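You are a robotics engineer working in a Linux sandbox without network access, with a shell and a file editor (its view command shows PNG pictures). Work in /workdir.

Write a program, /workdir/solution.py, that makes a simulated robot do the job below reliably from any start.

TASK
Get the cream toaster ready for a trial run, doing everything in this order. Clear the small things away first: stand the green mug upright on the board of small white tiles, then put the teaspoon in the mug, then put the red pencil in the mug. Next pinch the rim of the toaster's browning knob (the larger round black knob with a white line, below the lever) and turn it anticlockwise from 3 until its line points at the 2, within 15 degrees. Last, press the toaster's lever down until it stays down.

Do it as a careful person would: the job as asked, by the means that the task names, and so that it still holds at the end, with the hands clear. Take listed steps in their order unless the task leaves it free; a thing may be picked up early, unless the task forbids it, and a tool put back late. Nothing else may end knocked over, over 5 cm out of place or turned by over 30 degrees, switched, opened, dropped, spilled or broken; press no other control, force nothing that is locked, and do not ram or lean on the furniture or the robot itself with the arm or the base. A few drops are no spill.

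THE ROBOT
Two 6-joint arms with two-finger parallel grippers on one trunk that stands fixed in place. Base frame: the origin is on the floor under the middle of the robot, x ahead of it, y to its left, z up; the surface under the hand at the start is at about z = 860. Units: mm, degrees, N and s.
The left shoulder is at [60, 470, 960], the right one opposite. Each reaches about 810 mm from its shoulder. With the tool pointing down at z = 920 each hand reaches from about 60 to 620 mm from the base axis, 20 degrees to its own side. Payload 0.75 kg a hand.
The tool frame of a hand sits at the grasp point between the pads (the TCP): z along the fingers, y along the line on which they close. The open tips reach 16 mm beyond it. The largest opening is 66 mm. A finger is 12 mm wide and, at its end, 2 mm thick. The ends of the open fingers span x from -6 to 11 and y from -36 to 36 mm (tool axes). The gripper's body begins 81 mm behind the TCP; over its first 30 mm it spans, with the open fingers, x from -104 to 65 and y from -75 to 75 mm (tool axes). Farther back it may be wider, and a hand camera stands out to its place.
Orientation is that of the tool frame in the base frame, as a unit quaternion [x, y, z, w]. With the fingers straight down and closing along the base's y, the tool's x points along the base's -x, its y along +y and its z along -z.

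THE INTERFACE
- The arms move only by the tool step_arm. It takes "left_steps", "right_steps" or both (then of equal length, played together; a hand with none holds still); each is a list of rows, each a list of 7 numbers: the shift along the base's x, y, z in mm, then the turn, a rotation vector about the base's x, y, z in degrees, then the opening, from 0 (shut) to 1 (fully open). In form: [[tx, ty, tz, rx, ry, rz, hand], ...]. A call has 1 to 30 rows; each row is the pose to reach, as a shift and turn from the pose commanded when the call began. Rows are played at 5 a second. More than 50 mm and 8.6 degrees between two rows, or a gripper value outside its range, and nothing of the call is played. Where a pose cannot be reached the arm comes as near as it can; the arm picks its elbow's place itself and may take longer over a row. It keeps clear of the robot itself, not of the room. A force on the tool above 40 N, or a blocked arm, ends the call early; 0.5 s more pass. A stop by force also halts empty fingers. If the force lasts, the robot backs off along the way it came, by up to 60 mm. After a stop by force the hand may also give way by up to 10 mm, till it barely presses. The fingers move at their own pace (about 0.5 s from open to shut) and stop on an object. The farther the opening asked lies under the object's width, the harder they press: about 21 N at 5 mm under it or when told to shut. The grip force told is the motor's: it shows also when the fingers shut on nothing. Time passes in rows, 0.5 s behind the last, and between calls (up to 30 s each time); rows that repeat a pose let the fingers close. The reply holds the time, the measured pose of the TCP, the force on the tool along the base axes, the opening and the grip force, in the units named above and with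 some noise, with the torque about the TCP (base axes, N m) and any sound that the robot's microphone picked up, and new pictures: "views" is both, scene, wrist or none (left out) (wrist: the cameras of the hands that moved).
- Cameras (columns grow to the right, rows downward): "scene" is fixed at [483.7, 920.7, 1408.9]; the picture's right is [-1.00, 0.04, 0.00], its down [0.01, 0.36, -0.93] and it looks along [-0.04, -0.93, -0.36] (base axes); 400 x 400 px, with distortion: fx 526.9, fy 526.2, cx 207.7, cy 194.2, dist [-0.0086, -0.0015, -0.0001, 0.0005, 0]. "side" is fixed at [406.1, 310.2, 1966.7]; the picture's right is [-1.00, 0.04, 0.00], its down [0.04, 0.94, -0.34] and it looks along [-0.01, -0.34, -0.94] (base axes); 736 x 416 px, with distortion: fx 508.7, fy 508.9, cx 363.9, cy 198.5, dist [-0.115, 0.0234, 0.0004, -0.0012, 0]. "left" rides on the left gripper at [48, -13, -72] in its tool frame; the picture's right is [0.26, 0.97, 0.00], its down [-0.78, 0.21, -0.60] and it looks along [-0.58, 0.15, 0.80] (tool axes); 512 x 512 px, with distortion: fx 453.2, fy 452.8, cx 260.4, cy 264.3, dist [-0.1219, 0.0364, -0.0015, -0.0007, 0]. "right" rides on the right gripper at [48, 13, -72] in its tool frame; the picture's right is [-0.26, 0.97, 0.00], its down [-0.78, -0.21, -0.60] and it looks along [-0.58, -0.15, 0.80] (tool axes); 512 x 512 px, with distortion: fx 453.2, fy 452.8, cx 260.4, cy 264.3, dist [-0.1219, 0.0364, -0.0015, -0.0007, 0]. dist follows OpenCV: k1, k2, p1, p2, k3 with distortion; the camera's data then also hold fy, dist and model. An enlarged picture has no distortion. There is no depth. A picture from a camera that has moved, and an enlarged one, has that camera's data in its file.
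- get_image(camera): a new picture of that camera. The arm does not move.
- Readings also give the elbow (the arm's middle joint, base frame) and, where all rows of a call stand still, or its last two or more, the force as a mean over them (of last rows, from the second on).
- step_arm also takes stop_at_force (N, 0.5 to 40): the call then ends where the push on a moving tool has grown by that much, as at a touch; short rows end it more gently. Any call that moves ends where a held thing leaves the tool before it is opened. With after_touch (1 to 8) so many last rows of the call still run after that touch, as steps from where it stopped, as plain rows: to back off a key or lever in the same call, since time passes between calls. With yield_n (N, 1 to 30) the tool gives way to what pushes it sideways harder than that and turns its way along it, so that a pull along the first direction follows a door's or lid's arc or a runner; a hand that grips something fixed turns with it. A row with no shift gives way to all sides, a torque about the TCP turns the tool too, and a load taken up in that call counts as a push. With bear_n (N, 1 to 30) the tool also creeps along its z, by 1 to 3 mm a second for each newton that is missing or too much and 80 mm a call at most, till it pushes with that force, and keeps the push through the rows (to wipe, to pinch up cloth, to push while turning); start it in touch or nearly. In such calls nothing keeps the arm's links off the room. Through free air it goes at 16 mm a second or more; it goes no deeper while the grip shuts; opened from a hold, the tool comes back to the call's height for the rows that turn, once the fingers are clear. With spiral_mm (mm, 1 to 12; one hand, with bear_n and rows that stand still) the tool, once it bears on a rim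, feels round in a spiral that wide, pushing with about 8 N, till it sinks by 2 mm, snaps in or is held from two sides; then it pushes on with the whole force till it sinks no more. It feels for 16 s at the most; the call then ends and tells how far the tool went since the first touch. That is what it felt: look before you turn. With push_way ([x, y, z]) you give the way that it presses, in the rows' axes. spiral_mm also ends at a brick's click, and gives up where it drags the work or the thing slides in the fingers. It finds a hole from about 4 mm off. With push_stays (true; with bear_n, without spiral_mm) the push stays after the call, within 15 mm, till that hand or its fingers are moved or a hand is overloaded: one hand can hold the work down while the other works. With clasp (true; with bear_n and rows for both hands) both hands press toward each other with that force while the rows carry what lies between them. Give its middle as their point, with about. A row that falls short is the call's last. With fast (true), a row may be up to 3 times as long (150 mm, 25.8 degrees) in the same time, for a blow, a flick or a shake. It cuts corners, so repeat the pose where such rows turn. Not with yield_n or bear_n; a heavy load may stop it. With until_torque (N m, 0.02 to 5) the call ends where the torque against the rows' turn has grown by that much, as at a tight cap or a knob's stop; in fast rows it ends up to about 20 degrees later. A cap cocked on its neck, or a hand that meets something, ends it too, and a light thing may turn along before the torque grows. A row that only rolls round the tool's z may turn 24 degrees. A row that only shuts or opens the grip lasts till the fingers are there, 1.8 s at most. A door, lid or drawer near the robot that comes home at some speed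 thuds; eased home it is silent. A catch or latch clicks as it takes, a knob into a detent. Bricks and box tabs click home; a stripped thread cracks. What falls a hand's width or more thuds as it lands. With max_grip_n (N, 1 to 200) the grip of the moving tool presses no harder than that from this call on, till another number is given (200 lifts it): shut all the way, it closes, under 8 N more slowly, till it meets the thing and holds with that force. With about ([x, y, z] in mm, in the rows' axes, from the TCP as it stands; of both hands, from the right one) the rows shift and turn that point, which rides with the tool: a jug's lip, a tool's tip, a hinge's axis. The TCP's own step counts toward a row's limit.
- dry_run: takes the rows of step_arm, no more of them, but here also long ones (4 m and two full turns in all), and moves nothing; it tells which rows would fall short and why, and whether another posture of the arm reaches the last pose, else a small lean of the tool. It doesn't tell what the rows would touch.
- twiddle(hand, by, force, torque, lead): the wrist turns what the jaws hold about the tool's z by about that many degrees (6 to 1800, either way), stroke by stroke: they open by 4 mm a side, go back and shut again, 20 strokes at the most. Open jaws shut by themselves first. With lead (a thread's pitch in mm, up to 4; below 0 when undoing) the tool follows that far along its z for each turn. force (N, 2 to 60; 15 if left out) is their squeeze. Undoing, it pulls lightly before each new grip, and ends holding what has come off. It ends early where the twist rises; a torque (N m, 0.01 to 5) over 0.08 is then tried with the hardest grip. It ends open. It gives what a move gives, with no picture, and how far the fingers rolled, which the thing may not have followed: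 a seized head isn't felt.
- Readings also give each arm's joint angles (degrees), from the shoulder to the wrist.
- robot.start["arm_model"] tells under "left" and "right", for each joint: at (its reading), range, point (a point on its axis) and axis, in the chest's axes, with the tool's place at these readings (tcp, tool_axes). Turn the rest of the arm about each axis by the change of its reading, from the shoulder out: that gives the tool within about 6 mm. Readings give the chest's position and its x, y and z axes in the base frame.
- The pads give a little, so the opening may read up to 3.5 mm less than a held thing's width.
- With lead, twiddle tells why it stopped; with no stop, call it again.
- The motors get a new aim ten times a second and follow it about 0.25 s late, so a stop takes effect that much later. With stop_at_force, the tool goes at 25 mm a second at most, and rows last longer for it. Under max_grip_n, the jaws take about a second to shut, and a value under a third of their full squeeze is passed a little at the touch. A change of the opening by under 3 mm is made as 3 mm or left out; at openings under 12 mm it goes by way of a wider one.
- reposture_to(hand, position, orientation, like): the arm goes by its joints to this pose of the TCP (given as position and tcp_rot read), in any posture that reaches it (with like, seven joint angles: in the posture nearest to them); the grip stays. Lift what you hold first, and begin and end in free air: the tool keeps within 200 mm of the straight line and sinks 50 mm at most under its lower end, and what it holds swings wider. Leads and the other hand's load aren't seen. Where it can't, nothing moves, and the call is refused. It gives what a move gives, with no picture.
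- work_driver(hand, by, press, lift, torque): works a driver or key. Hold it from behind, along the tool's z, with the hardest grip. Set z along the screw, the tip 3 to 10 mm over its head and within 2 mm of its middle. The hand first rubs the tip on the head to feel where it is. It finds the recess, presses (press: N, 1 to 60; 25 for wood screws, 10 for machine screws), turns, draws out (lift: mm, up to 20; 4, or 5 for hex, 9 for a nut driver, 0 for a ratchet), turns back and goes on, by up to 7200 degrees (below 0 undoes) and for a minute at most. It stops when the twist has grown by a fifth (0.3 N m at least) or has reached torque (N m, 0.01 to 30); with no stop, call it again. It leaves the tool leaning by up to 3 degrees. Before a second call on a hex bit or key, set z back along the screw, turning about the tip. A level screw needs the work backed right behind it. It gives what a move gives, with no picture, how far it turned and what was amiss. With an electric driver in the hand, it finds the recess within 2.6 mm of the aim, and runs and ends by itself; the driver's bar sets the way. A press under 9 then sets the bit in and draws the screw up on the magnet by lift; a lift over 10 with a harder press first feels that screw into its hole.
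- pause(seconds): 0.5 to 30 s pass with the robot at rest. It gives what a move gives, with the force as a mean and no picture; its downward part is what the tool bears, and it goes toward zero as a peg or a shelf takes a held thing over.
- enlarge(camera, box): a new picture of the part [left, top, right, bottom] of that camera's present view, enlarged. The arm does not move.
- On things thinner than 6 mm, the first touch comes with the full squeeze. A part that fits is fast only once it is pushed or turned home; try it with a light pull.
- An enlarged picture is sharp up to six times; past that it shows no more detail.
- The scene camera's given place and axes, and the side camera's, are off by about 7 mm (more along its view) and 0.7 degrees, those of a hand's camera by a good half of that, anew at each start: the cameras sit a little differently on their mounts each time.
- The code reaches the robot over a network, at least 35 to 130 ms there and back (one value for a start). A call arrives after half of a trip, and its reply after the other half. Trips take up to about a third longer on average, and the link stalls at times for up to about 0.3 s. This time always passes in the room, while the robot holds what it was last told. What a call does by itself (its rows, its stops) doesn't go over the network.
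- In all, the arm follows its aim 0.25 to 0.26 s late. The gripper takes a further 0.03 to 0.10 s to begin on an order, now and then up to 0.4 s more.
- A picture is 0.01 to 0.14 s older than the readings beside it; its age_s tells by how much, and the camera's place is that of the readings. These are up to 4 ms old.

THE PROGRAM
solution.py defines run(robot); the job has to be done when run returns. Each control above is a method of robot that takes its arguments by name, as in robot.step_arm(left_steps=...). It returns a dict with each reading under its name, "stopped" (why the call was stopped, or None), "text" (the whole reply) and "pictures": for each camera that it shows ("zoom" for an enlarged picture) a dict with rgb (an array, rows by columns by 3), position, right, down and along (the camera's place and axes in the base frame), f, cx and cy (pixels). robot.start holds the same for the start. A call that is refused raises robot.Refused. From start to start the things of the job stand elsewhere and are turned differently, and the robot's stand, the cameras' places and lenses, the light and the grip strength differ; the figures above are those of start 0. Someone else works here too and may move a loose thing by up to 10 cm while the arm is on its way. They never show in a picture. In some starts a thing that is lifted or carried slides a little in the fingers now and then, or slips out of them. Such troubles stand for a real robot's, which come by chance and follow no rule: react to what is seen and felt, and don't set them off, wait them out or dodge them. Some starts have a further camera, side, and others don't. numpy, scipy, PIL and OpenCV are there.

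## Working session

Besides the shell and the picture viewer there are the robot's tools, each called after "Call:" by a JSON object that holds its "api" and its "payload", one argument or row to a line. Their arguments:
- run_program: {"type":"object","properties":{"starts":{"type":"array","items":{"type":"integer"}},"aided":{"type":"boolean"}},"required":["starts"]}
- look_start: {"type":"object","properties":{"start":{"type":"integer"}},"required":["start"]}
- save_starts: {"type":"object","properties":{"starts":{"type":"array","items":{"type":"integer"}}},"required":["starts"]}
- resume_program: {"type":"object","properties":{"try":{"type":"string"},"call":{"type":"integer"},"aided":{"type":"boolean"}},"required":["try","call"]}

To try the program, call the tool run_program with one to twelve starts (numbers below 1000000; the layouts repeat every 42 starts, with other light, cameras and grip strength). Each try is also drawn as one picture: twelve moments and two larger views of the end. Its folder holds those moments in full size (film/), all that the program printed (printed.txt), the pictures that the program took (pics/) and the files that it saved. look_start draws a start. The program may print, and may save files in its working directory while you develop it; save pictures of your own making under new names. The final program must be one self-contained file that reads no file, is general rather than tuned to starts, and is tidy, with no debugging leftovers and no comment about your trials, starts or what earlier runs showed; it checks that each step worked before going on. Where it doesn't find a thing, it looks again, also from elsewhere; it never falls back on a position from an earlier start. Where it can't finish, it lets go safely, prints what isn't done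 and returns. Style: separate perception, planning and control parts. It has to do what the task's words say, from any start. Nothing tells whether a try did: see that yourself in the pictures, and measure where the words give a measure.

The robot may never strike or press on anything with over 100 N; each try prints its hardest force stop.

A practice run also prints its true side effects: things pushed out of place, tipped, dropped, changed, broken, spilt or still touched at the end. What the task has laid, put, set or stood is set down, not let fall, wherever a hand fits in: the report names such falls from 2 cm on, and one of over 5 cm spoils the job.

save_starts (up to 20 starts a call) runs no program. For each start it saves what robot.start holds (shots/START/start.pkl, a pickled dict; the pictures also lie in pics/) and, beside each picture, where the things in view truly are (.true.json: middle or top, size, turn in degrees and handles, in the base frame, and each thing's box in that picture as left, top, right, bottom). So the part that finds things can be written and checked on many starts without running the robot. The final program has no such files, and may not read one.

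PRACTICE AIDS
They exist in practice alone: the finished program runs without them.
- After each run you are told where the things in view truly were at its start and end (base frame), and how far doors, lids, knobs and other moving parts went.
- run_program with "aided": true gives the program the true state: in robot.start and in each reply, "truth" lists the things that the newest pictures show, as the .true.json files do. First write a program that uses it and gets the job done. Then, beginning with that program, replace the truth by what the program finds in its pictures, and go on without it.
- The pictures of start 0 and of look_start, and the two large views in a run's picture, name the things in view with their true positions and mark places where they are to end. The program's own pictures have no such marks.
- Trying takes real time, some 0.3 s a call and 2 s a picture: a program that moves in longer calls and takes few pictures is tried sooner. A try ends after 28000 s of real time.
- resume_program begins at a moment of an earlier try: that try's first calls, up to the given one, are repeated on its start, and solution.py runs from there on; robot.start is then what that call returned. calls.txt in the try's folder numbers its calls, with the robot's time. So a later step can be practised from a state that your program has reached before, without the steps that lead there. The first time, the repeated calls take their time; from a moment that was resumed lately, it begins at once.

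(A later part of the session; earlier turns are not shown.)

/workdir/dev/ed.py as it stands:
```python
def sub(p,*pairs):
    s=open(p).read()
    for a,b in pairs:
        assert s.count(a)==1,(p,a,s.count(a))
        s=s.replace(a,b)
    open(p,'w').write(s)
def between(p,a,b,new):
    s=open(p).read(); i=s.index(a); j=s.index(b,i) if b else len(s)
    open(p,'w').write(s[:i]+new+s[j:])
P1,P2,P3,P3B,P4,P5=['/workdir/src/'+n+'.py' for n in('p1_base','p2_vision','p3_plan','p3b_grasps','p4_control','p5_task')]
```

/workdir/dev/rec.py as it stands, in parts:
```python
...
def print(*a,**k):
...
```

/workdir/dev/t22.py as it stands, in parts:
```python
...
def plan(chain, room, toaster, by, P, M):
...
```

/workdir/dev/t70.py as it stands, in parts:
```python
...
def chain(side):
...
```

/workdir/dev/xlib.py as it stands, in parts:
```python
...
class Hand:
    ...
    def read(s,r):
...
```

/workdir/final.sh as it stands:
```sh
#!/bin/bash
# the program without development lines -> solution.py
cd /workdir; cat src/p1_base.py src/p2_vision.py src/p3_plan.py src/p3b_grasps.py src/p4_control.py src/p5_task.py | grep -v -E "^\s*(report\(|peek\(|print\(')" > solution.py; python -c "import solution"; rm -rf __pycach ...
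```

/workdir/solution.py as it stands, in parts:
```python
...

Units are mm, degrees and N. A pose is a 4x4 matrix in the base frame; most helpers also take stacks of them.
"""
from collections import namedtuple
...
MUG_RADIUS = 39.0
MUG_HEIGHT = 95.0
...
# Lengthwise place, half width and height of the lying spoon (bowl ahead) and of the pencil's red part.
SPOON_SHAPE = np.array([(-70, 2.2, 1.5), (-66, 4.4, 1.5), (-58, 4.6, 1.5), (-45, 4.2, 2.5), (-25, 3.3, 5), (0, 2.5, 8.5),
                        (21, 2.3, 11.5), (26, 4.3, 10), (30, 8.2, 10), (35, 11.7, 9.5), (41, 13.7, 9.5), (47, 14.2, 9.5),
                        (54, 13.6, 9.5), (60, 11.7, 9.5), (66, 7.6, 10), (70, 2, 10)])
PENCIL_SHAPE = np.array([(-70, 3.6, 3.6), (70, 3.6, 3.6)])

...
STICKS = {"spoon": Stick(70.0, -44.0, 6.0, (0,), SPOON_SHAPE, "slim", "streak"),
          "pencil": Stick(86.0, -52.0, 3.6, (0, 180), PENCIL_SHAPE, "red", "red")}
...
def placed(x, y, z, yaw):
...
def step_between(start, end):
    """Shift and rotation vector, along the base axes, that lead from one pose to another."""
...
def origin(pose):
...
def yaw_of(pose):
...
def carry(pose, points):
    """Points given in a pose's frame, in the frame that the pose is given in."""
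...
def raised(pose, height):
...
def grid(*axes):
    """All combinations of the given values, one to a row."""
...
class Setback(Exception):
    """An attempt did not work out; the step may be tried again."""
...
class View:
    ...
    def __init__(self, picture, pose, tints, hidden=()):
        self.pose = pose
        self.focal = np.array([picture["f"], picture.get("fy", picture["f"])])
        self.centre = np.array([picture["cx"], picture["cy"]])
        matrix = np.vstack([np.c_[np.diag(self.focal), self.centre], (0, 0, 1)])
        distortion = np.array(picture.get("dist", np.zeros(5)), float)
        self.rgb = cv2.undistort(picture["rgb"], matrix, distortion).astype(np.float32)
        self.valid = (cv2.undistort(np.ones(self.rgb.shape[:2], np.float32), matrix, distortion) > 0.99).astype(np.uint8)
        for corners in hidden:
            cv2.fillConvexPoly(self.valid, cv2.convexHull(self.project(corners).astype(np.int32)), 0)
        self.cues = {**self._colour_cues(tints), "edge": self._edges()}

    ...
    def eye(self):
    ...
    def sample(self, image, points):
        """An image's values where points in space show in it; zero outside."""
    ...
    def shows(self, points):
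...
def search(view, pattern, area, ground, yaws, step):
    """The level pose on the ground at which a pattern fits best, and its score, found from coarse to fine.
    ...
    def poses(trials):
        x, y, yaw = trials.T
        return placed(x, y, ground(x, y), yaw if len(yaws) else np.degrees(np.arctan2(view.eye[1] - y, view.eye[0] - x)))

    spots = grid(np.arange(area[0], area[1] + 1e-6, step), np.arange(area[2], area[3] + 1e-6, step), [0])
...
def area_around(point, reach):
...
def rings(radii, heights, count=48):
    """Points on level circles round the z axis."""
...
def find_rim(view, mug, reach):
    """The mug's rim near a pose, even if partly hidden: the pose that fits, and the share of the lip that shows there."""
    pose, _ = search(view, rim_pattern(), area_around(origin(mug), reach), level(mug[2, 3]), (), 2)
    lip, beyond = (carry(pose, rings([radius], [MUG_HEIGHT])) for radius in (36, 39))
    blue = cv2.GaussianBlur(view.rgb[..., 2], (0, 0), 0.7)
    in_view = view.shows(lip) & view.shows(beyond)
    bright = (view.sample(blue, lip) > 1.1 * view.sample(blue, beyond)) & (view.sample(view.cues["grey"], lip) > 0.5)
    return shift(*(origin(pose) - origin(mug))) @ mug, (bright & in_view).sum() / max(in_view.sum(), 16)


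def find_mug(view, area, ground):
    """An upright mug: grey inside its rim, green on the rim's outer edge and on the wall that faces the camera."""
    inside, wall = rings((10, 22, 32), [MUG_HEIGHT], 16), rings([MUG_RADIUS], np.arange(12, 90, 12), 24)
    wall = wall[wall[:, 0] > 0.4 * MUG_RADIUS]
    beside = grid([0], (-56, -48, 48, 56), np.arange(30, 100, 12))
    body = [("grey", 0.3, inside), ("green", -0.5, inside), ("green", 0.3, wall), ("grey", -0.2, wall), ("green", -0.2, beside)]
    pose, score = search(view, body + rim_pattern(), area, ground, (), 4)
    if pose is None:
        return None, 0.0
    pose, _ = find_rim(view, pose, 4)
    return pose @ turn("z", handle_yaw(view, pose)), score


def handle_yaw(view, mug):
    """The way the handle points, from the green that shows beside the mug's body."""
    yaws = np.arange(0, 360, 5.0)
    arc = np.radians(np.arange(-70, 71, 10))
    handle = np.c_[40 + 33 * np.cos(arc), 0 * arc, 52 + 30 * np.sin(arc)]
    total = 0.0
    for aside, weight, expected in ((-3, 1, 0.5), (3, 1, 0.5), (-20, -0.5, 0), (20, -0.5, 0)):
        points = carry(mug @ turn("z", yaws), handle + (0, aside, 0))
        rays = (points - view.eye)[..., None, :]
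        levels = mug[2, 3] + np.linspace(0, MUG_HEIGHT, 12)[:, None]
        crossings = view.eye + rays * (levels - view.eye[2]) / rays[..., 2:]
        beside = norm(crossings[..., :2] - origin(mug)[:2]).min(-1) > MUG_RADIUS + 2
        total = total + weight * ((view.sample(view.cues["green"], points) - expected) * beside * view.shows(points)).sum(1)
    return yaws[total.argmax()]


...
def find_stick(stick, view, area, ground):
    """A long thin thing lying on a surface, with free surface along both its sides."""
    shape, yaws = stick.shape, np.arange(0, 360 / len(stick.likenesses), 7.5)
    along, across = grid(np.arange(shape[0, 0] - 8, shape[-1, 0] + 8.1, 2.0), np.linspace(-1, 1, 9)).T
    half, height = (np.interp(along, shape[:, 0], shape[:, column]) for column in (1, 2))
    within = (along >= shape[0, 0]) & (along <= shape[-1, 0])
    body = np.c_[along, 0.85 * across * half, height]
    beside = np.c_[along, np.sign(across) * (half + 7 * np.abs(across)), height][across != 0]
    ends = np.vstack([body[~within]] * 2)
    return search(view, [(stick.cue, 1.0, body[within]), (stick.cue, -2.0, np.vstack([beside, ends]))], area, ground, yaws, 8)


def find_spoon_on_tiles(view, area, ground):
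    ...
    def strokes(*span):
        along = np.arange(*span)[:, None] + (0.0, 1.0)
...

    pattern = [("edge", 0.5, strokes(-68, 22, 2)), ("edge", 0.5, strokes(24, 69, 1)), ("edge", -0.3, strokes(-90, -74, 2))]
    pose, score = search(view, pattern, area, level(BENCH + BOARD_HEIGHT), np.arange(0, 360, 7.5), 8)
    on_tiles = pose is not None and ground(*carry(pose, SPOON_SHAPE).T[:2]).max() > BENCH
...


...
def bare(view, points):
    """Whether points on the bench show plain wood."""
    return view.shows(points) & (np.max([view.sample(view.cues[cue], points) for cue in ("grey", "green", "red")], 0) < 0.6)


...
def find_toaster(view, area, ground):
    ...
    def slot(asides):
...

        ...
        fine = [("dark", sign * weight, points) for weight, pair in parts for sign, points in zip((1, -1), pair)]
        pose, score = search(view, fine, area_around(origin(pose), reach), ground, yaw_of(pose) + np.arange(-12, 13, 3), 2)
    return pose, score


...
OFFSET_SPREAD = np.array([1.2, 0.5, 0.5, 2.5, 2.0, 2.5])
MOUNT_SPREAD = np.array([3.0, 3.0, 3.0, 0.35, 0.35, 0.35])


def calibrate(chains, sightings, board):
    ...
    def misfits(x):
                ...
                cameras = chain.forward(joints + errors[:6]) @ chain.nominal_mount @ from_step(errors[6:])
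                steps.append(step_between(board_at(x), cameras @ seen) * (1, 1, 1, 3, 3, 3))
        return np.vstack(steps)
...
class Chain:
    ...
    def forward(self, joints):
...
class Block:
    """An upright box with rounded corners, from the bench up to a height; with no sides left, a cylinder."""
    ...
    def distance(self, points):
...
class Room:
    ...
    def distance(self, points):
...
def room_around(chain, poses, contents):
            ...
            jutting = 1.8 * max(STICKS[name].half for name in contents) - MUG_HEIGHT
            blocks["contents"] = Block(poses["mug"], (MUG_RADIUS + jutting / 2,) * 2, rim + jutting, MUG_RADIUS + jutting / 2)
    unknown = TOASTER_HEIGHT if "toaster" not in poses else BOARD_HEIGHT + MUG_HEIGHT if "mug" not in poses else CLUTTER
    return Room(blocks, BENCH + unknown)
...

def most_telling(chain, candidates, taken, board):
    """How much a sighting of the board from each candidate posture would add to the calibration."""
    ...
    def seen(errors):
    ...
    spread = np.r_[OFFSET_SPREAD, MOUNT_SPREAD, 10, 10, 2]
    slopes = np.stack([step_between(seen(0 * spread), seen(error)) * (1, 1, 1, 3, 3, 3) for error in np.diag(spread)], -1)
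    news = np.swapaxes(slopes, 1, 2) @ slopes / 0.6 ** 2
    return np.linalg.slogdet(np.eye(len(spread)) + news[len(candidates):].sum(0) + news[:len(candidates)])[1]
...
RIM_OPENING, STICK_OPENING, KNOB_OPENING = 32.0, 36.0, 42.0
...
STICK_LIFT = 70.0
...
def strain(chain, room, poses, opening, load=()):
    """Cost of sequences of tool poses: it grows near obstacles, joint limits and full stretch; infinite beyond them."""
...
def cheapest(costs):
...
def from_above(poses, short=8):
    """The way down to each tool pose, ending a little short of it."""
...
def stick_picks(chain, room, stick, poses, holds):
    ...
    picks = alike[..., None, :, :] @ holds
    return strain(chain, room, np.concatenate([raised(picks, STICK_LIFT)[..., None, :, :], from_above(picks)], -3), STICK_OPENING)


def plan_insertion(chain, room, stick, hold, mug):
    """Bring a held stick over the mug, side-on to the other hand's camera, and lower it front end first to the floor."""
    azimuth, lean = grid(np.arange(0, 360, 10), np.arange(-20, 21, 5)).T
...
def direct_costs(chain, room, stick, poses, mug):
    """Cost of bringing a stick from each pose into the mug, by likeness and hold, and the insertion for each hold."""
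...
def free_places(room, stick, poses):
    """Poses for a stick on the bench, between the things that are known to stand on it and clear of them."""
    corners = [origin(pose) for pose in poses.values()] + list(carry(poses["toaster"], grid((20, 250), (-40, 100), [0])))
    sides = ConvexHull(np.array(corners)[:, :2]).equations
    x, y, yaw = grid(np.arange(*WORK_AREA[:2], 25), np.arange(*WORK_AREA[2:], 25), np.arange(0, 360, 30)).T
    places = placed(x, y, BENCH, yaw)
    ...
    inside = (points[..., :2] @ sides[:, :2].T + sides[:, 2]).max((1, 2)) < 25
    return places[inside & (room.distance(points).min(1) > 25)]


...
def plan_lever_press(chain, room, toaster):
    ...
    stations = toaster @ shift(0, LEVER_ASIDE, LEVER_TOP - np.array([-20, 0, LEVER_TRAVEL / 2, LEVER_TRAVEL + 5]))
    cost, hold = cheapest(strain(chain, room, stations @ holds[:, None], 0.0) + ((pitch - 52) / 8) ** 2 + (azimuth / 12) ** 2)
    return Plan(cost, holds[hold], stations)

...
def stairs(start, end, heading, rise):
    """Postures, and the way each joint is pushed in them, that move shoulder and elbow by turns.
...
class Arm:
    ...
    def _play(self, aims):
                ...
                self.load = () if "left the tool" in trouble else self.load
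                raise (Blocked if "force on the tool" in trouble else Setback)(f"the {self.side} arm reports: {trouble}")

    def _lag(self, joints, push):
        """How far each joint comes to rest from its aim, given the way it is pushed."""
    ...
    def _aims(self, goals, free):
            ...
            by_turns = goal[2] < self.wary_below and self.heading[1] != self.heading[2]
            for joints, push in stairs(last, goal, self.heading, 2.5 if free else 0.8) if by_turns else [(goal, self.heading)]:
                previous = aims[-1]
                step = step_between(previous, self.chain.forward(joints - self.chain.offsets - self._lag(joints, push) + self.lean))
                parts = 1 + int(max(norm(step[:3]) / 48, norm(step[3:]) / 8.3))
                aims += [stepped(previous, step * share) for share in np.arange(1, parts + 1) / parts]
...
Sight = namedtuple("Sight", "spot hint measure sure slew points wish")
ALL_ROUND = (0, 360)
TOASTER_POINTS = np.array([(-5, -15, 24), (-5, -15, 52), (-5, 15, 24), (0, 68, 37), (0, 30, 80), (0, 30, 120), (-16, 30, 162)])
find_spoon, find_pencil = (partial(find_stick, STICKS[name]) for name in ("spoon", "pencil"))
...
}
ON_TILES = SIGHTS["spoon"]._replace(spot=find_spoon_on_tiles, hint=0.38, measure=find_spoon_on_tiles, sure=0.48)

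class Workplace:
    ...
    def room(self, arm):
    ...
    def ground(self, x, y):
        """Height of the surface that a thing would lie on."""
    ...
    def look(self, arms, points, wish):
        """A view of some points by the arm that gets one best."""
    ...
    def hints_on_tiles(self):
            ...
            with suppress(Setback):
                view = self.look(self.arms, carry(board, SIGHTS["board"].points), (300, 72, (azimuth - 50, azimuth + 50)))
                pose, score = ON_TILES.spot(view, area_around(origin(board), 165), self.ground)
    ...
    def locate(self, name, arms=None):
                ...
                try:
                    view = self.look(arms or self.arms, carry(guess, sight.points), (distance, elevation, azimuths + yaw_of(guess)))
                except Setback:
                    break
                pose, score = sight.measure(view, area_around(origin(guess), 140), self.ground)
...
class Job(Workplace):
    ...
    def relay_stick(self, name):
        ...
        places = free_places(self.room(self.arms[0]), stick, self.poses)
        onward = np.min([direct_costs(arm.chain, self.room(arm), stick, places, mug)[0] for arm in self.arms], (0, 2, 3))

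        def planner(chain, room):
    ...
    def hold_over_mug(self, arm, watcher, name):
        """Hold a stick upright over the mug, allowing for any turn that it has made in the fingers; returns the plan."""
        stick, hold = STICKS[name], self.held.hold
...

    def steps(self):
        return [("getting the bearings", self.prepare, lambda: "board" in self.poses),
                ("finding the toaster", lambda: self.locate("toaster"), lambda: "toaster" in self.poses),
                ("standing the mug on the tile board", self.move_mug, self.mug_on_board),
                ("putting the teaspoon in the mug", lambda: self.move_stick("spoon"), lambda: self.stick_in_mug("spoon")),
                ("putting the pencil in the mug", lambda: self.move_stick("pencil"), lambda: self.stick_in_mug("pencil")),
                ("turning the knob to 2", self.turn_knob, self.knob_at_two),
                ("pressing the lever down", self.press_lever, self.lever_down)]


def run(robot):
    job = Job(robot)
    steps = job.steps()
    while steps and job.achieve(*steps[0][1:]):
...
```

```bash
cd /workdir/dev && rm -rf src_pre_tidy && cp -r ../src src_pre_tidy && cat > e93.py <<'EOF'
from ed import *
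import re
sub(P1,('''
Units are mm, degrees and N. A pose''','''
The parts are: sizes and geometry; perception, which fits the things' shapes to pictures; planning of holds, views and
routes; control of one arm; and the job, which calibrates the arms on the tile board and then does and checks each step.

Units are mm, degrees and N. A pose'''))
between(P1,'SPOON_SHAPE = np','PENCIL_SHAPE = ','''SPOON_SHAPE = np.array([(-70, 2.2, 1.5), (-66, 4.4, 1.5), (-58, 4.6, 1.5), (-45, 4.2, 2.5), (-25, 3.3, 5),
                        (0, 2.5, 8.5), (21, 2.3, 11.5), (26, 4.3, 10), (30, 8.2, 10), (35, 11.7, 9.5), (41, 13.7, 9.5),
                        (47, 14.2, 9.5), (54, 13.6, 9.5), (60, 11.7, 9.5), (66, 7.6, 10), (70, 2, 10)])
''')
sub(P2,('''        self.valid = (cv2.undistort(np.ones(self.rgb.shape[:2], np.float32), matrix, distortion) > 0.99).astype(np.uint8)
''','''        covered = cv2.undistort(np.ones(self.rgb.shape[:2], np.float32), matrix, distortion)
        self.valid = (covered > 0.99).astype(np.uint8)
'''),('''        return placed(x, y, ground(x, y), yaw if len(yaws) else np.degrees(np.arctan2(view.eye[1] - y, view.eye[0] - x)))
''','''        facing = np.degrees(np.arctan2(view.eye[1] - y, view.eye[0] - x))
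        return placed(x, y, ground(x, y), yaw if len(yaws) else facing)
'''),('''"""The mug's rim near a pose, even if partly hidden: the pose that fits, and the share of the lip that shows there."""''',
'''"""The mug's rim near a pose, even if partly hidden: the pose that fits, and the share of the lip that shows."""'''),
('''("green", -0.5, inside), ("green", 0.3, wall), ("grey", -0.2, wall), ("green", -0.2, beside)]''','''("green", -0.5, inside), ("green", 0.3, wall), ("grey", -0.2, wall),
            ("green", -0.2, beside)]'''),
('''        total = total + weight * ((view.sample(view.cues["green"], points) - expected) * beside * view.shows(points)).sum(1)
''','''        green = view.sample(view.cues["green"], points)
        total = total + weight * ((green - expected) * beside * view.shows(points)).sum(1)
'''),
('''    return search(view, [(stick.cue, 1.0, body[within]), (stick.cue, -2.0, np.vstack([beside, ends]))], area, ground, yaws, 8)
''','''    pattern = [(stick.cue, 1.0, body[within]), (stick.cue, -2.0, np.vstack([beside, ends]))]
    return search(view, pattern, area, ground, yaws, 8)
'''),
('''("edge", 0.5, strokes(24, 69, 1)), ("edge", -0.3''','''("edge", 0.5, strokes(24, 69, 1)),
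               ("edge", -0.3'''),
('''    return view.shows(points) & (np.max([view.sample(view.cues[cue], points) for cue in ("grey", "green", "red")], 0) < 0.6)
''','''    colours = [view.sample(view.cues[cue], points) for cue in ("grey", "green", "red")]
    return view.shows(points) & (np.max(colours, 0) < 0.6)
'''),
('''        pose, score = search(view, fine, area_around(origin(pose), reach), ground, yaw_of(pose) + np.arange(-12, 13, 3), 2)
''','''        yaws = yaw_of(pose) + np.arange(-12, 13, 3)
        pose, score = search(view, fine, area_around(origin(pose), reach), ground, yaws, 2)
'''))
s=open(P2).read(); s=re.sub(r'\btrials\b','candidates',s); open(P2,'w').write(s)
sub(P3,('''            blocks["contents"] = Block(poses["mug"], (MUG_RADIUS + jutting / 2,) * 2, rim + jutting, MUG_RADIUS + jutting / 2)
''','''            radius = MUG_RADIUS + jutting / 2
            blocks["contents"] = Block(poses["mug"], (radius, radius), rim + jutting, radius)
'''),('''    slopes = np.stack([step_between(seen(0 * spread), seen(error)) * (1, 1, 1, 3, 3, 3) for error in np.diag(spread)], -1)
''','''    slopes = np.stack([step_between(seen(0 * spread), seen(error)) * STEP_WEIGHTS for error in np.diag(spread)], -1)
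'''))
sub(P2,('''MOUNT_SPREAD = np.array([3.0, 3.0, 3.0, 0.35, 0.35, 0.35])
''','''MOUNT_SPREAD = np.array([3.0, 3.0, 3.0, 0.35, 0.35, 0.35])
STEP_WEIGHTS = np.array([1, 1, 1, 3, 3, 3])     # a degree of misfit counts as much as 3 mm
'''),('cameras @ seen) * (1, 1, 1, 3, 3, 3))','cameras @ seen) * STEP_WEIGHTS)'))
sub(P3B,('''    return strain(chain, room, np.concatenate([raised(picks, STICK_LIFT)[..., None, :, :], from_above(picks)], -3), STICK_OPENING)
''','''    ways = np.concatenate([raised(picks, STICK_LIFT)[..., None, :, :], from_above(picks)], -3)
    return strain(chain, room, ways, STICK_OPENING)
'''),('''"""Bring a held stick over the mug, side-on to the other hand's camera, and lower it front end first to the floor."""''',
'''"""Bring a held stick over the mug, side-on to the other hand's camera, and lower it front end first."""'''),
('''    corners = [origin(pose) for pose in poses.values()] + list(carry(poses["toaster"], grid((20, 250), (-40, 100), [0])))
    sides = ConvexHull(np.array(corners)[:, :2]).equations
''','''    feet = carry(poses["toaster"], grid((20, 250), (-40, 100), [0]))
    sides = ConvexHull(np.vstack([*map(origin, poses.values()), feet])[:, :2]).equations
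'''),
('''    return places[inside & (room.distance(points).min(1) > 25)]
''','''    free = inside & (room.distance(points).min(1) > 25)
    if not free.any():
        raise Setback("there is no free place on the bench")
    return places[free]
'''),
('''    cost, hold = cheapest(strain(chain, room, stations @ holds[:, None], 0.0) + ((pitch - 52) / 8) ** 2 + (azimuth / 12) ** 2)
''','''    awkward = ((pitch - 52) / 8) ** 2 + (azimuth / 12) ** 2
    cost, hold = cheapest(strain(chain, room, stations @ holds[:, None], 0.0) + awkward)
'''))
sub(P4,('''                raise (Blocked if "force on the tool" in trouble else Setback)(f"the {self.side} arm reports: {trouble}")
''','''                kind = Blocked if "force on the tool" in trouble else Setback
                raise kind(f"the {self.side} arm reports: {trouble}")
'''),('''            for joints, push in stairs(last, goal, self.heading, 2.5 if free else 0.8) if by_turns else [(goal, self.heading)]:
                previous = aims[-1]
                step = step_between(previous, self.chain.forward(joints - self.chain.offsets - self._lag(joints, push) + self.lean))
''','''            legs = stairs(last, goal, self.heading, 2.5 if free else 0.8) if by_turns else [(goal, self.heading)]
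            for joints, push in legs:
                previous, asked = aims[-1], joints - self.chain.offsets - self._lag(joints, push) + self.lean
                step = step_between(previous, self.chain.forward(asked))
'''))
between(P5,'TOASTER_POINTS = ','ON_TILES = ','''BOARD_POINTS = grid((-110, 0, 110), (-80, 0, 80), [0])
MUG_POINTS = rings([46], (45, MUG_HEIGHT), 8)
SPOON_POINTS = grid(np.linspace(-78, 78, 9), (-8, 8), [0])
PENCIL_POINTS = grid(np.linspace(-92, 92, 9), (-4, 4), [0])
TOASTER_POINTS = np.array([(-5, -15, 24), (-5, -15, 52), (-5, 15, 24), (0, 68, 37), (0, 30, 80), (0, 30, 120),
                           (-16, 30, 162)])
find_spoon, find_pencil = (partial(find_stick, STICKS[name]) for name in ("spoon", "pencil"))
SIGHTS = {
    "board": Sight(find_board, 0.5, find_board, 0.5, 180, BOARD_POINTS, (320, 68, ALL_ROUND)),
    "mug": Sight(find_mug, 0.42, find_mug, 0.48, 180, MUG_POINTS, (240, 62, ALL_ROUND)),
    "spoon": Sight(find_spoon, 0.3, find_spoon, 0.56, 180, SPOON_POINTS, (250, 80, ALL_ROUND)),
    "pencil": Sight(find_pencil, 0.1, find_pencil, 0.55, 180, PENCIL_POINTS, (270, 80, ALL_ROUND)),
    "toaster": Sight(find_toaster_top, 0.55, find_toaster, 0.5, 9, TOASTER_POINTS, (240, 25, (-25, 25))),
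}
''')
sub(P5,('carry(board, SIGHTS["board"].points), (300','carry(board, BOARD_POINTS), (300'),
('''                try:
                    view = self.look(arms or self.arms, carry(guess, sight.points), (distance, elevation, azimuths + yaw_of(guess)))
''','''                wish = (distance, elevation, azimuths + yaw_of(guess))
                try:
                    view = self.look(arms or self.arms, carry(guess, sight.points), wish)
'''),
('''        onward = np.min([direct_costs(arm.chain, self.room(arm), stick, places, mug)[0] for arm in self.arms], (0, 2, 3))
''','''        costs = [direct_costs(arm.chain, self.room(arm), stick, places, mug)[0] for arm in self.arms]
        onward = np.min(costs, (0, 2, 3))
'''),
('''"""Hold a stick upright over the mug, allowing for any turn that it has made in the fingers; returns the plan."""''',
'''"""Hold a stick upright over the mug, allowing for any turn it has made in the fingers; returns the plan."""'''))
between(P5,'    def steps(self):','def run(robot)','''    def steps(self):
        """What is to be done, in its order: a name, an attempt and a check for each step."""
        sticks = [(f"putting the {name} in the mug", partial(self.move_stick, name), partial(self.stick_in_mug, name))
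                  for name in ("spoon", "pencil")]
        return [("getting the bearings", self.prepare, lambda: "board" in self.poses),
                ("finding the toaster", partial(self.locate, "toaster"), lambda: "toaster" in self.poses),
                ("standing the mug on the tile board", self.move_mug, self.mug_on_board),
                *sticks,
                ("turning the knob to 2", self.turn_knob, self.knob_at_two),
                ("pressing the lever down", self.press_lever, self.lever_down)]


''')
for p in(P1,P2,P3,P3B,P4,P5):
    s=open(p).read().strip('\n')+'\n'
    open(p,'w').write(s if p==P1 else '\n\n'+s)
EOF
python e93.py && cd .. && ./final.sh && awk 'length>120 {print NR": "$0}' solution.py; python - <<'EOF'
import re
s=open('/workdir/solution.py').read()
print(re.findall(r'\n{4,}.*',s)); print([i for i,l in enumerate(s.split('\n')) if l!=l.rstrip()])
EOF
head -12 solution.py
```

```text
1844 solution.py
[]
[]
"""Get the toaster ready: mug on the tile board, spoon and pencil in the mug, knob to 2, lever down.

The parts are: sizes and geometry; perception, which fits the things' shapes to pictures; planning of holds, views and
routes; control of one arm; and the job, which calibrates the arms on the tile board and then does and checks each step.

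Units are mm, degrees and N. A pose is a 4x4 matrix in the base frame; most helpers also take stacks of them.
"""
from collections import namedtuple
from contextlib import suppress
from functools import partial

import cv2
```

Call:
{"api": "run_program", "payload": {
  "starts": [40,41,159,160,161,162,163,164,165,168,169,170]
}}

```text
start 40: the program ran to its end; ended at 354 s after 177 calls; force stops 0; side effects: none; picture: runs/050_start40/film.png
truly, at the start (base frame, mm): mug middle [673.0, 164.0, 907.0], turned -174.0 degrees; tile sample board middle [415.0, 309.0, 871.0], turned 88.0 degrees; teaspoon middle [395.0, 96.0, 867.0], turned -21.0 degrees; pencil middle [387.0, -93.0, 864.0], turned 112.0 degrees; toaster browning dial middle [552.0, -23.0, 898.0], turned to 100.0 degrees (shut 0.0, open 250.0); toaster lever middle [661.0, 7.0, 986.0], slid to -0.0 (shut 0.0, open 76.0)
truly, at the end (base frame, mm): mug middle [413.0, 293.0, 930.0], turned -110.0 degrees; tile sample board middle [415.0, 309.0, 871.0], turned 88.0 degrees; teaspoon middle [441.0, 307.0, 954.0], turned 178.0 degrees; pencil middle [437.0, 315.0, 961.0], turned 25.0 degrees; toaster browning dial middle [551.0, -23.0, 898.0], turned to 49.7 degrees (shut 0.0, open 250.0); toaster lever middle [661.0, 7.0, 911.0], slid to 75.4 (shut 0.0, open 76.0); marked panel middle [420.0, 597.0, 875.0], turned -90.0 degrees
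truly, parts that move: toaster browning dial turns from 0 (shut) to 250 (open) degrees: 100 at the start, 49.5 to 100 on the way, 49.7 at the end; toaster lever slides from 0 (shut) to 76 (open) mm: -0 at the start, -0 to 75.9 on the way, 75.4 at the end; toaster cancel button slides from 0 (shut) to 2 (open) mm: -0 at the start, -0 to -0 on the way, -0 at the end; vacuum lifter plunger slides from 0 (shut) to 20 (open) mm: -0 at the start, -0 to -0 on the way, -0 at the end; vacuum release button slides from 0 (shut) to 4 (open) mm: -0 at the start, -0 to -0 on the way, -0 at the end
The toaster is ready.

start 41: the program ran to its end; ended at 511 s after 250 calls; force stops 0; side effects: none; picture: runs/050_start41/film.png
truly, at the start (base frame, mm): mug middle [709.0, 226.0, 907.0], turned -138.0 degrees; tile sample board middle [373.0, 361.0, 871.0], turned -172.0 degrees; teaspoon middle [424.0, 72.0, 867.0], turned 15.0 degrees; pencil middle [444.0, -74.0, 864.0], turned 34.0 degrees; toaster browning dial middle [552.0, 31.0, 898.0], turned to 100.0 degrees (shut 0.0, open 250.0); toaster lever middle [661.0, 61.0, 986.0], slid to -0.0 (shut 0.0, open 76.0); toaster cancel button middle [555.0, 91.0, 898.0], slid to -0.0 (shut 0.0, open 2.0)
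truly, at the end (base frame, mm): mug middle [357.0, 375.0, 930.0], turned 126.0 degrees; tile sample board middle [373.0, 361.0, 871.0], turned -172.0 degrees; teaspoon middle [388.0, 354.0, 954.0], turned 167.0 degrees; pencil middle [385.0, 367.0, 961.0], turned 21.0 degrees; toaster browning dial middle [551.0, 32.0, 898.0], turned to 49.7 degrees (shut 0.0, open 250.0); toaster lever middle [661.0, 61.0, 911.0], slid to 75.4 (shut 0.0, open 76.0); marked panel middle [420.0, 651.0, 875.0], turned -90.0 degrees
truly, parts that move: toaster browning dial turns from 0 (shut) to 250 (open) degrees: 100 at the start, 49 to 100 on the way, 49.7 at the end; toaster lever slides from 0 (shut) to 76 (open) mm: -0 at the start, -0 to 76 on the way, 75.4 at the end; toaster cancel button slides from 0 (shut) to 2 (open) mm: -0 at the start, -0 to -0 on the way, -0 at the end; vacuum lifter plunger slides from 0 (shut) to 20 (open) mm: -0 at the start, -0 to -0 on the way, -0 at the end; vacuum release button slides from 0 (shut) to 4 (open) mm: -0 at the start, -0 to -0 on the way, -0 at the end
Setback: the left arm reports: stopped in row 16 (left hand): the held thing left the tool; the commanded pose is now the measured one.
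Setback: the left arm reports: stopped in row 7 (left hand): the held thing left the tool; the commanded pose is now the measured one.
Setback: the left arm reports: stopped in row 5 (left hand): the held thing left the tool; the commanded pose is now the measured one.
The toaster is ready.

start 159: the program ran to its end; ended at 435 s after 205 calls; force stops 0; side effects: none; picture: runs/050_start159/film.png
truly, at the start (base frame, mm): mug middle [556.0, 131.0, 907.0], turned 90.0 degrees; tile sample board middle [356.0, 250.0, 871.0], turned -90.0 degrees; teaspoon middle [332.0, 83.0, 867.0], turned 171.0 degrees; pencil middle [414.0, -240.0, 864.0], turned -96.0 degrees; toaster browning dial middle [488.0, -80.0, 898.0], turned to 100.0 degrees (shut 0.0, open 250.0); toaster lever middle [597.0, -50.0, 986.0], slid to -0.0 (shut 0.0, open 76.0); marked panel middle [356.0, 540.0, 875.0], turned -90.0 degrees; toaster cancel button middle [491.0, -20.0, 898.0], slid to -0.0 (shut 0.0, open 2.0); toaster middle [628.0, -50.0, 955.0], turned -90.0 degrees; sanding block middle [620.0, 540.0, 875.0], turned -90.0 degrees; grout sponge middle [556.0, 250.0, 876.0]
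truly, at the end (base frame, mm): mug middle [372.0, 258.0, 930.0], turned 30.0 degrees; tile sample board middle [356.0, 250.0, 871.0], turned -90.0 degrees; teaspoon middle [378.0, 258.0, 954.0], turned -160.0 degrees; pencil middle [370.0, 254.0, 964.0], turned 17.0 degrees; toaster browning dial middle [487.0, -81.0, 898.0], turned to 49.8 degrees (shut 0.0, open 250.0); toaster lever middle [597.0, -50.0, 911.0], slid to 75.4 (shut 0.0, open 76.0); marked panel middle [356.0, 540.0, 875.0], turned -90.0 degrees; MDF panel middle [356.0, 830.0, 875.0], turned -90.0 degrees
truly, parts that move: toaster browning dial turns from 0 (shut) to 250 (open) degrees: 100 at the start, 48.8 to 100.2 on the way, 49.8 at the end; toaster lever slides from 0 (shut) to 76 (open) mm: -0 at the start, -0 to 76 on the way, 75.4 at the end; toaster cancel button slides from 0 (shut) to 2 (open) mm: -0 at the start, -0 to -0 on the way, -0 at the end; vacuum lifter plunger slides from 0 (shut) to 20 (open) mm: -0 at the start, -0 to -0 on the way, -0 at the end; vacuum release button slides from 0 (shut) to 4 (open) mm: -0 at the start, -0 to -0 on the way, -0 at the end
Setback: the pencil is no longer where it was.
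The toaster is ready.

start 160: the program ran to its end; ended at 400 s after 196 calls; force stops 0; side effects: none; picture: runs/050_start160/film.png
truly, at the start (base frame, mm): mug middle [661.0, 116.0, 907.0], turned -91.0 degrees; tile sample board middle [420.0, 252.0, 871.0], turned -90.0 degrees; teaspoon middle [330.0, 12.0, 867.0], turned 52.0 degrees; pencil middle [428.0, -211.0, 864.0], turned -148.0 degrees; toaster browning dial middle [552.0, -78.0, 898.0], turned to 100.0 degrees (shut 0.0, open 250.0); toaster lever middle [661.0, -48.0, 986.0], slid to -0.0 (shut 0.0, open 76.0); marked panel middle [420.0, 542.0, 875.0], turned -90.0 degrees; MDF panel middle [420.0, 832.0, 875.0], turned -90.0 degrees
truly, at the end (base frame, mm): mug middle [436.0, 241.0, 930.0], turned -29.0 degrees; tile sample board middle [420.0, 252.0, 871.0], turned -90.0 degrees; teaspoon middle [438.0, 255.0, 951.0], turned -161.0 degrees; pencil middle [432.0, 265.0, 960.0], turned -145.0 degrees; toaster browning dial middle [552.0, -78.0, 898.0], turned to 50.1 degrees (shut 0.0, open 250.0); toaster lever middle [661.0, -48.0, 911.0], slid to 75.4 (shut 0.0, open 76.0); marked panel middle [420.0, 542.0, 875.0], turned -90.0 degrees; MDF panel middle [420.0, 832.0, 875.0], turned -90.0 degrees
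truly, parts that move: toaster browning dial turns from 0 (shut) to 250 (open) degrees: 100 at the start, 50.1 to 100 on the way, 50.1 at the end; toaster lever slides from 0 (shut) to 76 (open) mm: -0 at the start, -0 to 76 on the way, 75.4 at the end; toaster cancel button slides from 0 (shut) to 2 (open) mm: -0 at the start, -0 to -0 on the way, -0 at the end; vacuum lifter plunger slides from 0 (shut) to 20 (open) mm: -0 at the start, -0 to -0 on the way, -0 at the end; vacuum release button slides from 0 (shut) to 4 (open) mm: -0 at the start, -0 to -0 on the way, -0 at the end
The toaster is ready.

start 161: the program ran to its end; ended at 474 s after 234 calls; force stops 0; side effects: none; picture: runs/050_start161/film.png
truly, at the start (base frame, mm): mug middle [612.0, 143.0, 907.0], turned -3.0 degrees; tile sample board middle [389.0, 266.0, 871.0], turned 25.0 degrees; teaspoon middle [346.0, 4.0, 867.0], turned -40.0 degrees; pencil middle [476.0, -38.0, 864.0], turned 72.0 degrees; toaster browning dial middle [515.0, -80.0, 898.0], turned to 100.0 degrees (shut 0.0, open 250.0); toaster lever middle [624.0, -50.0, 986.0], slid to -0.0 (shut 0.0, open 76.0); marked panel middle [383.0, 540.0, 875.0], turned -90.0 degrees; MDF panel middle [383.0, 830.0, 875.0], turned -90.0 degrees
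truly, at the end (base frame, mm): mug middle [399.0, 248.0, 930.0], turned -60.0 degrees; tile sample board middle [389.0, 266.0, 871.0], turned 25.0 degrees; teaspoon middle [413.0, 270.0, 954.0], turned -163.0 degrees; pencil middle [407.0, 255.0, 961.0], turned 176.0 degrees; toaster browning dial middle [515.0, -80.0, 898.0], turned to 50.1 degrees (shut 0.0, open 250.0); toaster lever middle [624.0, -50.0, 911.0], slid to 75.4 (shut 0.0, open 76.0); marked panel middle [383.0, 540.0, 875.0], turned -90.0 degrees; MDF panel middle [383.0, 830.0, 875.0], turned -90.0 degrees
truly, parts that move: toaster browning dial turns from 0 (shut) to 250 (open) degrees: 100 at the start, 47.9 to 100.1 on the way, 50.1 at the end; toaster lever slides from 0 (shut) to 76 (open) mm: -0 at the start, -0 to 75.6 on the way, 75.4 at the end; toaster cancel button slides from 0 (shut) to 2 (open) mm: -0 at the start, -0 to -0 on the way, -0 at the end; vacuum lifter plunger slides from 0 (shut) to 20 (open) mm: -0 at the start, -0 to -0 on the way, -0 at the end
Setback: the mug is no longer where it was.
Setback: the left arm reports: stopped in row 5 (left hand): the held thing left the tool; the commanded pose is now the measured one.
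The toaster is ready.

start 162: the program ran to its end; ended at 439 s after 212 calls; force stops 0; side effects: none; picture: runs/050_start162/film.png
truly, at the start (base frame, mm): mug middle [668.0, 225.0, 907.0], turned -159.0 degrees; tile sample board middle [420.0, 366.0, 871.0], turned -90.0 degrees; teaspoon middle [330.0, 114.0, 867.0], turned -29.0 degrees; pencil middle [420.0, -161.0, 864.0], turned -149.0 degrees; toaster browning dial middle [552.0, 36.0, 898.0], turned to 100.0 degrees (shut 0.0, open 250.0); toaster lever middle [661.0, 66.0, 986.0], slid to -0.0 (shut 0.0, open 76.0); toaster cancel button middle [555.0, 96.0, 898.0], slid to -0.0 (shut 0.0, open 2.0)
truly, at the end (base frame, mm): mug middle [404.0, 368.0, 930.0], turned 148.0 degrees; tile sample board middle [420.0, 366.0, 871.0], turned -90.0 degrees; teaspoon middle [438.0, 366.0, 952.0], turned -155.0 degrees; pencil middle [432.0, 372.0, 960.0], turned -136.0 degrees; toaster browning dial middle [552.0, 36.0, 898.0], turned to 50.2 degrees (shut 0.0, open 250.0); toaster lever middle [661.0, 66.0, 911.0], slid to 75.4 (shut 0.0, open 76.0); marked panel middle [420.0, 656.0, 875.0], turned -90.0 degrees
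truly, parts that move: toaster browning dial turns from 0 (shut) to 250 (open) degrees: 100 at the start, 50.2 to 100 on the way, 50.2 at the end; toaster lever slides from 0 (shut) to 76 (open) mm: -0 at the start, -0 to 76 on the way, 75.4 at the end; toaster cancel button slides from 0 (shut) to 2 (open) mm: -0 at the start, -0 to -0 on the way, -0 at the end; vacuum lifter plunger slides from 0 (shut) to 20 (open) mm: -0 at the start, -0 to -0 on the way, -0 at the end; vacuum release button slides from 0 (shut) to 4 (open) mm: -0 at the start, -0 to -0 on the way, -0 at the end
The toaster is ready.

start 163: the program ran to its end; ended at 484 s after 241 calls; force stops 0; side effects: none; picture: runs/050_start163/film.png
truly, at the start (base frame, mm): mug middle [683.0, 210.0, 907.0], turned -89.0 degrees; tile sample board middle [369.0, 370.0, 871.0], turned 1.0 degrees; teaspoon middle [456.0, 35.0, 867.0], turned -159.0 degrees; pencil middle [350.0, -119.0, 864.0], turned -160.0 degrees; toaster browning dial middle [552.0, 10.0, 898.0], turned to 100.0 degrees (shut 0.0, open 250.0); toaster lever middle [661.0, 40.0, 986.0], slid to -0.0 (shut 0.0, open 76.0); marked panel middle [420.0, 630.0, 875.0], turned -90.0 degrees; MDF panel middle [420.0, 920.0, 875.0], turned -90.0 degrees
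truly, at the end (base frame, mm): mug middle [351.0, 360.0, 930.0], turned -152.0 degrees; tile sample board middle [369.0, 370.0, 871.0], turned 1.0 degrees; teaspoon middle [387.0, 379.0, 954.0], turned -159.0 degrees; pencil middle [385.0, 369.0, 960.0], turned -178.0 degrees; toaster browning dial middle [552.0, 10.0, 898.0], turned to 50.0 degrees (shut 0.0, open 250.0); toaster lever middle [661.0, 40.0, 911.0], slid to 75.4 (shut 0.0, open 76.0); marked panel middle [420.0, 630.0, 875.0], turned -90.0 degrees
truly, parts that move: toaster browning dial turns from 0 (shut) to 250 (open) degrees: 100 at the start, 48.3 to 100 on the way, 50 at the end; toaster lever slides from 0 (shut) to 76 (open) mm: -0 at the start, -0 to 75.9 on the way, 75.4 at the end; vacuum lifter plunger slides from 0 (shut) to 20 (open) mm: -0 at the start, -0 to -0 on the way, -0 at the end; toaster cancel button slides from 0 (shut) to 2 (open) mm: -0 at the start, -0 to -0 on the way, -0 at the end; vacuum release button slides from 0 (shut) to 4 (open) mm: -0 at the start, -0 to -0 on the way, -0 at the end
Setback: the mug is no longer where it was.
The toaster is ready.

start 164: the program ran to its end; ended at 374 s after 197 calls; force stops 0; side effects: none; picture: runs/050_start164/film.png
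truly, at the start (base frame, mm): mug middle [666.0, -76.0, 907.0], turned 82.0 degrees; tile sample board middle [411.0, 83.0, 871.0], turned 165.0 degrees; teaspoon middle [487.0, -143.0, 867.0], turned 104.0 degrees; pencil middle [456.0, -327.0, 864.0], turned -121.0 degrees; toaster browning dial middle [551.0, -277.0, 898.0], turned to 100.0 degrees (shut 0.0, open 250.0); toaster lever middle [661.0, -247.0, 986.0], slid to -0.0 (shut 0.0, open 76.0); marked panel middle [420.0, 343.0, 875.0], turned -90.0 degrees; MDF panel middle [420.0, 633.0, 875.0], turned -90.0 degrees; toaster cancel button middle [555.0, -217.0, 898.0], slid to -0.0 (shut 0.0, open 2.0); sanding block middle [620.0, 440.0, 875.0], turned -90.0 degrees
truly, at the end (base frame, mm): mug middle [409.0, 103.0, 930.0], turned 103.0 degrees; tile sample board middle [411.0, 83.0, 871.0], turned 165.0 degrees; teaspoon middle [436.0, 88.0, 954.0], turned -180.0 degrees; pencil middle [430.0, 74.0, 961.0], turned -17.0 degrees; toaster browning dial middle [552.0, -277.0, 898.0], turned to 49.7 degrees (shut 0.0, open 250.0); toaster lever middle [661.0, -247.0, 911.0], slid to 75.4 (shut 0.0, open 76.0); marked panel middle [420.0, 343.0, 875.0], turned -90.0 degrees; MDF panel middle [420.0, 633.0, 875.0], turned -90.0 degrees
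truly, parts that move: toaster browning dial turns from 0 (shut) to 250 (open) degrees: 100 at the start, 49.6 to 100 on the way, 49.7 at the end; toaster lever slides from 0 (shut) to 76 (open) mm: -0 at the start, -0 to 76 on the way, 75.4 at the end; toaster cancel button slides from 0 (shut) to 2 (open) mm: -0 at the start, -0 to -0 on the way, -0 at the end; vacuum lifter plunger slides from 0 (shut) to 20 (open) mm: -0 at the start, -0 to -0 on the way, -0 at the end; vacuum release button slides from 0 (shut) to 4 (open) mm: -0 at the start, -0 to -0 on the way, -0 at the end
The toaster is ready.

start 165: the program ran to its end; ended at 354 s after 183 calls; force stops 0; side effects: none; picture: runs/050_start165/film.png
truly, at the start (base frame, mm): mug middle [622.0, -64.0, 907.0], turned -16.0 degrees; tile sample board middle [380.0, 16.0, 871.0], turned -71.0 degrees; teaspoon middle [355.0, -240.0, 867.0], turned 121.0 degrees; pencil middle [404.0, -395.0, 864.0], turned 40.0 degrees; toaster browning dial middle [551.0, -253.0, 898.0], turned to 100.0 degrees (shut 0.0, open 250.0); toaster lever middle [661.0, -223.0, 986.0], slid to -0.0 (shut 0.0, open 76.0); marked panel middle [420.0, 367.0, 875.0], turned -90.0 degrees; MDF panel middle [420.0, 657.0, 875.0], turned -90.0 degrees; toaster cancel button middle [555.0, -193.0, 898.0], slid to -0.0 (shut 0.0, open 2.0); sanding block middle [620.0, 490.0, 875.0], turned -90.0 degrees
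truly, at the end (base frame, mm): mug middle [407.0, 19.0, 930.0], turned -10.0 degrees; tile sample board middle [380.0, 16.0, 871.0], turned -71.0 degrees; teaspoon middle [411.0, 26.0, 954.0], turned -173.0 degrees; pencil middle [406.0, 15.0, 960.0], turned 165.0 degrees; toaster browning dial middle [554.0, -253.0, 898.0], turned to 49.8 degrees (shut 0.0, open 250.0); toaster lever middle [663.0, -223.0, 911.0], slid to 75.4 (shut 0.0, open 76.0); marked panel middle [420.0, 367.0, 875.0], turned -90.0 degrees; MDF panel middle [420.0, 657.0, 875.0], turned -90.0 degrees
truly, parts that move: toaster browning dial turns from 0 (shut) to 250 (open) degrees: 100 at the start, 49.7 to 100.3 on the way, 49.8 at the end; toaster lever slides from 0 (shut) to 76 (open) mm: -0 at the start, -0 to 76 on the way, 75.4 at the end; toaster cancel button slides from 0 (shut) to 2 (open) mm: -0 at the start, -0 to -0 on the way, -0 at the end; vacuum lifter plunger slides from 0 (shut) to 20 (open) mm: -0 at the start, -0 to -0 on the way, -0 at the end; vacuum release button slides from 0 (shut) to 4 (open) mm: -0 at the start, -0 to -0 on the way, -0 at the end
Setback: the right arm reports: stopped in row 7 (right hand): the held thing left the tool; the commanded pose is now the measured one.
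The toaster is ready.

start 168: the program ran to its end; ended at 361 s after 177 calls; force stops 0; side effects: none; picture: runs/050_start168/film.png
truly, at the start (base frame, mm): mug middle [608.0, -30.0, 907.0], turned -161.0 degrees; tile sample board middle [397.0, 157.0, 871.0], turned -178.0 degrees; teaspoon middle [337.0, -170.0, 867.0], turned 61.0 degrees; pencil middle [482.0, -306.0, 864.0], turned -5.0 degrees; toaster browning dial middle [551.0, -219.0, 898.0], turned to 100.0 degrees (shut 0.0, open 250.0); toaster lever middle [661.0, -189.0, 986.0], slid to -0.0 (shut 0.0, open 76.0); marked panel middle [420.0, 401.0, 875.0], turned -90.0 degrees; toaster cancel button middle [555.0, -159.0, 898.0], slid to -0.0 (shut 0.0, open 2.0); MDF panel middle [420.0, 691.0, 875.0], turned -90.0 degrees; sanding block middle [620.0, 540.0, 875.0], turned -90.0 degrees
truly, at the end (base frame, mm): mug middle [391.0, 160.0, 930.0], turned -134.0 degrees; tile sample board middle [397.0, 157.0, 871.0], turned -178.0 degrees; teaspoon middle [384.0, 158.0, 954.0], turned 39.0 degrees; pencil middle [395.0, 165.0, 964.0], turned 45.0 degrees; toaster browning dial middle [551.0, -221.0, 898.0], turned to 49.7 degrees (shut 0.0, open 250.0); toaster lever middle [660.0, -190.0, 911.0], slid to 75.4 (shut 0.0, open 76.0); MDF panel middle [420.0, 691.0, 875.0], turned -90.0 degrees; marked panel middle [420.0, 401.0, 875.0], turned -90.0 degrees
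truly, parts that move: toaster browning dial turns from 0 (shut) to 250 (open) degrees: 100 at the start, 49.6 to 100 on the way, 49.7 at the end; toaster lever slides from 0 (shut) to 76 (open) mm: -0 at the start, -0 to 76 on the way, 75.4 at the end; toaster cancel button slides from 0 (shut) to 2 (open) mm: -0 at the start, -0 to -0 on the way, -0 at the end; vacuum lifter plunger slides from 0 (shut) to 20 (open) mm: -0 at the start, -0 to -0 on the way, -0 at the end; vacuum release button slides from 0 (shut) to 4 (open) mm: -0 at the start, -0 to -0 on the way, -0 at the end
The toaster is ready.

start 169: the program ran to its end; ended at 419 s after 204 calls; force stops 0; side effects: none; picture: runs/050_start169/film.png
truly, at the start (base frame, mm): mug middle [626.0, 150.0, 907.0], turned 2.0 degrees; tile sample board middle [412.0, 313.0, 871.0], turned 102.0 degrees; teaspoon middle [392.0, 104.0, 867.0], turned 39.0 degrees; pencil middle [382.0, -160.0, 864.0], turned 51.0 degrees; toaster browning dial middle [514.0, -30.0, 898.0], turned to 100.0 degrees (shut 0.0, open 250.0); toaster lever middle [623.0, 0.0, 986.0], slid to -0.0 (shut 0.0, open 76.0); marked panel middle [382.0, 590.0, 875.0], turned -90.0 degrees; MDF panel middle [382.0, 880.0, 875.0], turned -90.0 degrees
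truly, at the end (base frame, mm): mug middle [422.0, 298.0, 930.0], turned -47.0 degrees; tile sample board middle [412.0, 313.0, 871.0], turned 102.0 degrees; teaspoon middle [430.0, 317.0, 953.0], turned -157.0 degrees; pencil middle [426.0, 322.0, 961.0], turned 31.0 degrees; toaster browning dial middle [513.0, -30.0, 898.0], turned to 50.4 degrees (shut 0.0, open 250.0); toaster lever middle [623.0, 0.0, 911.0], slid to 75.4 (shut 0.0, open 76.0); marked panel middle [382.0, 590.0, 875.0], turned -90.0 degrees; MDF panel middle [382.0, 880.0, 875.0], turned -90.0 degrees
truly, parts that move: toaster browning dial turns from 0 (shut) to 250 (open) degrees: 100 at the start, 46.9 to 100 on the way, 50.4 at the end; toaster lever slides from 0 (shut) to 76 (open) mm: -0 at the start, -0 to 76 on the way, 75.4 at the end; toaster cancel button slides from 0 (shut) to 2 (open) mm: -0 at the start, -0 to -0 on the way, -0 at the end; vacuum lifter plunger slides from 0 (shut) to 20 (open) mm: -0 at the start, -0 to -0 on the way, -0 at the end; vacuum release button slides from 0 (shut) to 4 (open) mm: -0 at the start, -0 to -0 on the way, -0 at the end
The toaster is ready.

start 170: the program ran to its end; ended at 516 s after 245 calls; force stops 0; side effects: none; picture: runs/050_start170/film.png
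truly, at the start (base frame, mm): mug middle [677.0, 162.0, 907.0], turned 0.0 degrees; tile sample board middle [425.0, 310.0, 871.0], turned 172.0 degrees; teaspoon middle [528.0, -63.0, 867.0], turned 103.0 degrees; pencil middle [411.0, -128.0, 864.0], turned 35.0 degrees; toaster browning dial middle [601.0, -60.0, 898.0], turned to 100.0 degrees (shut 0.0, open 250.0); toaster lever middle [711.0, -30.0, 986.0], slid to -0.0 (shut 0.0, open 76.0)
truly, at the end (base frame, mm): mug middle [435.0, 293.0, 930.0], turned -50.0 degrees; tile sample board middle [425.0, 310.0, 871.0], turned 172.0 degrees; teaspoon middle [445.0, 316.0, 954.0], turned -156.0 degrees; pencil middle [444.0, 307.0, 961.0], turned 9.0 degrees; toaster browning dial middle [601.0, -61.0, 898.0], turned to 49.8 degrees (shut 0.0, open 250.0); toaster lever middle [711.0, -30.0, 911.0], slid to 75.4 (shut 0.0, open 76.0); marked panel middle [470.0, 560.0, 875.0], turned -90.0 degrees
truly, parts that move: toaster browning dial turns from 0 (shut) to 250 (open) degrees: 100 at the start, 49.7 to 101 on the way, 49.8 at the end; toaster lever slides from 0 (shut) to 76 (open) mm: -0 at the start, -0 to 75.9 on the way, 75.4 at the end; toaster cancel button slides from 0 (shut) to 2 (open) mm: -0 at the start, -0 to -0 on the way, -0 at the end; vacuum lifter plunger slides from 0 (shut) to 20 (open) mm: -0 at the start, -0 to -0 on the way, -0 at the end; vacuum release button slides from 0 (shut) to 4 (open) mm: -0 at the start, -0 to -0 on the way, -0 at the end
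The toaster is ready.
```

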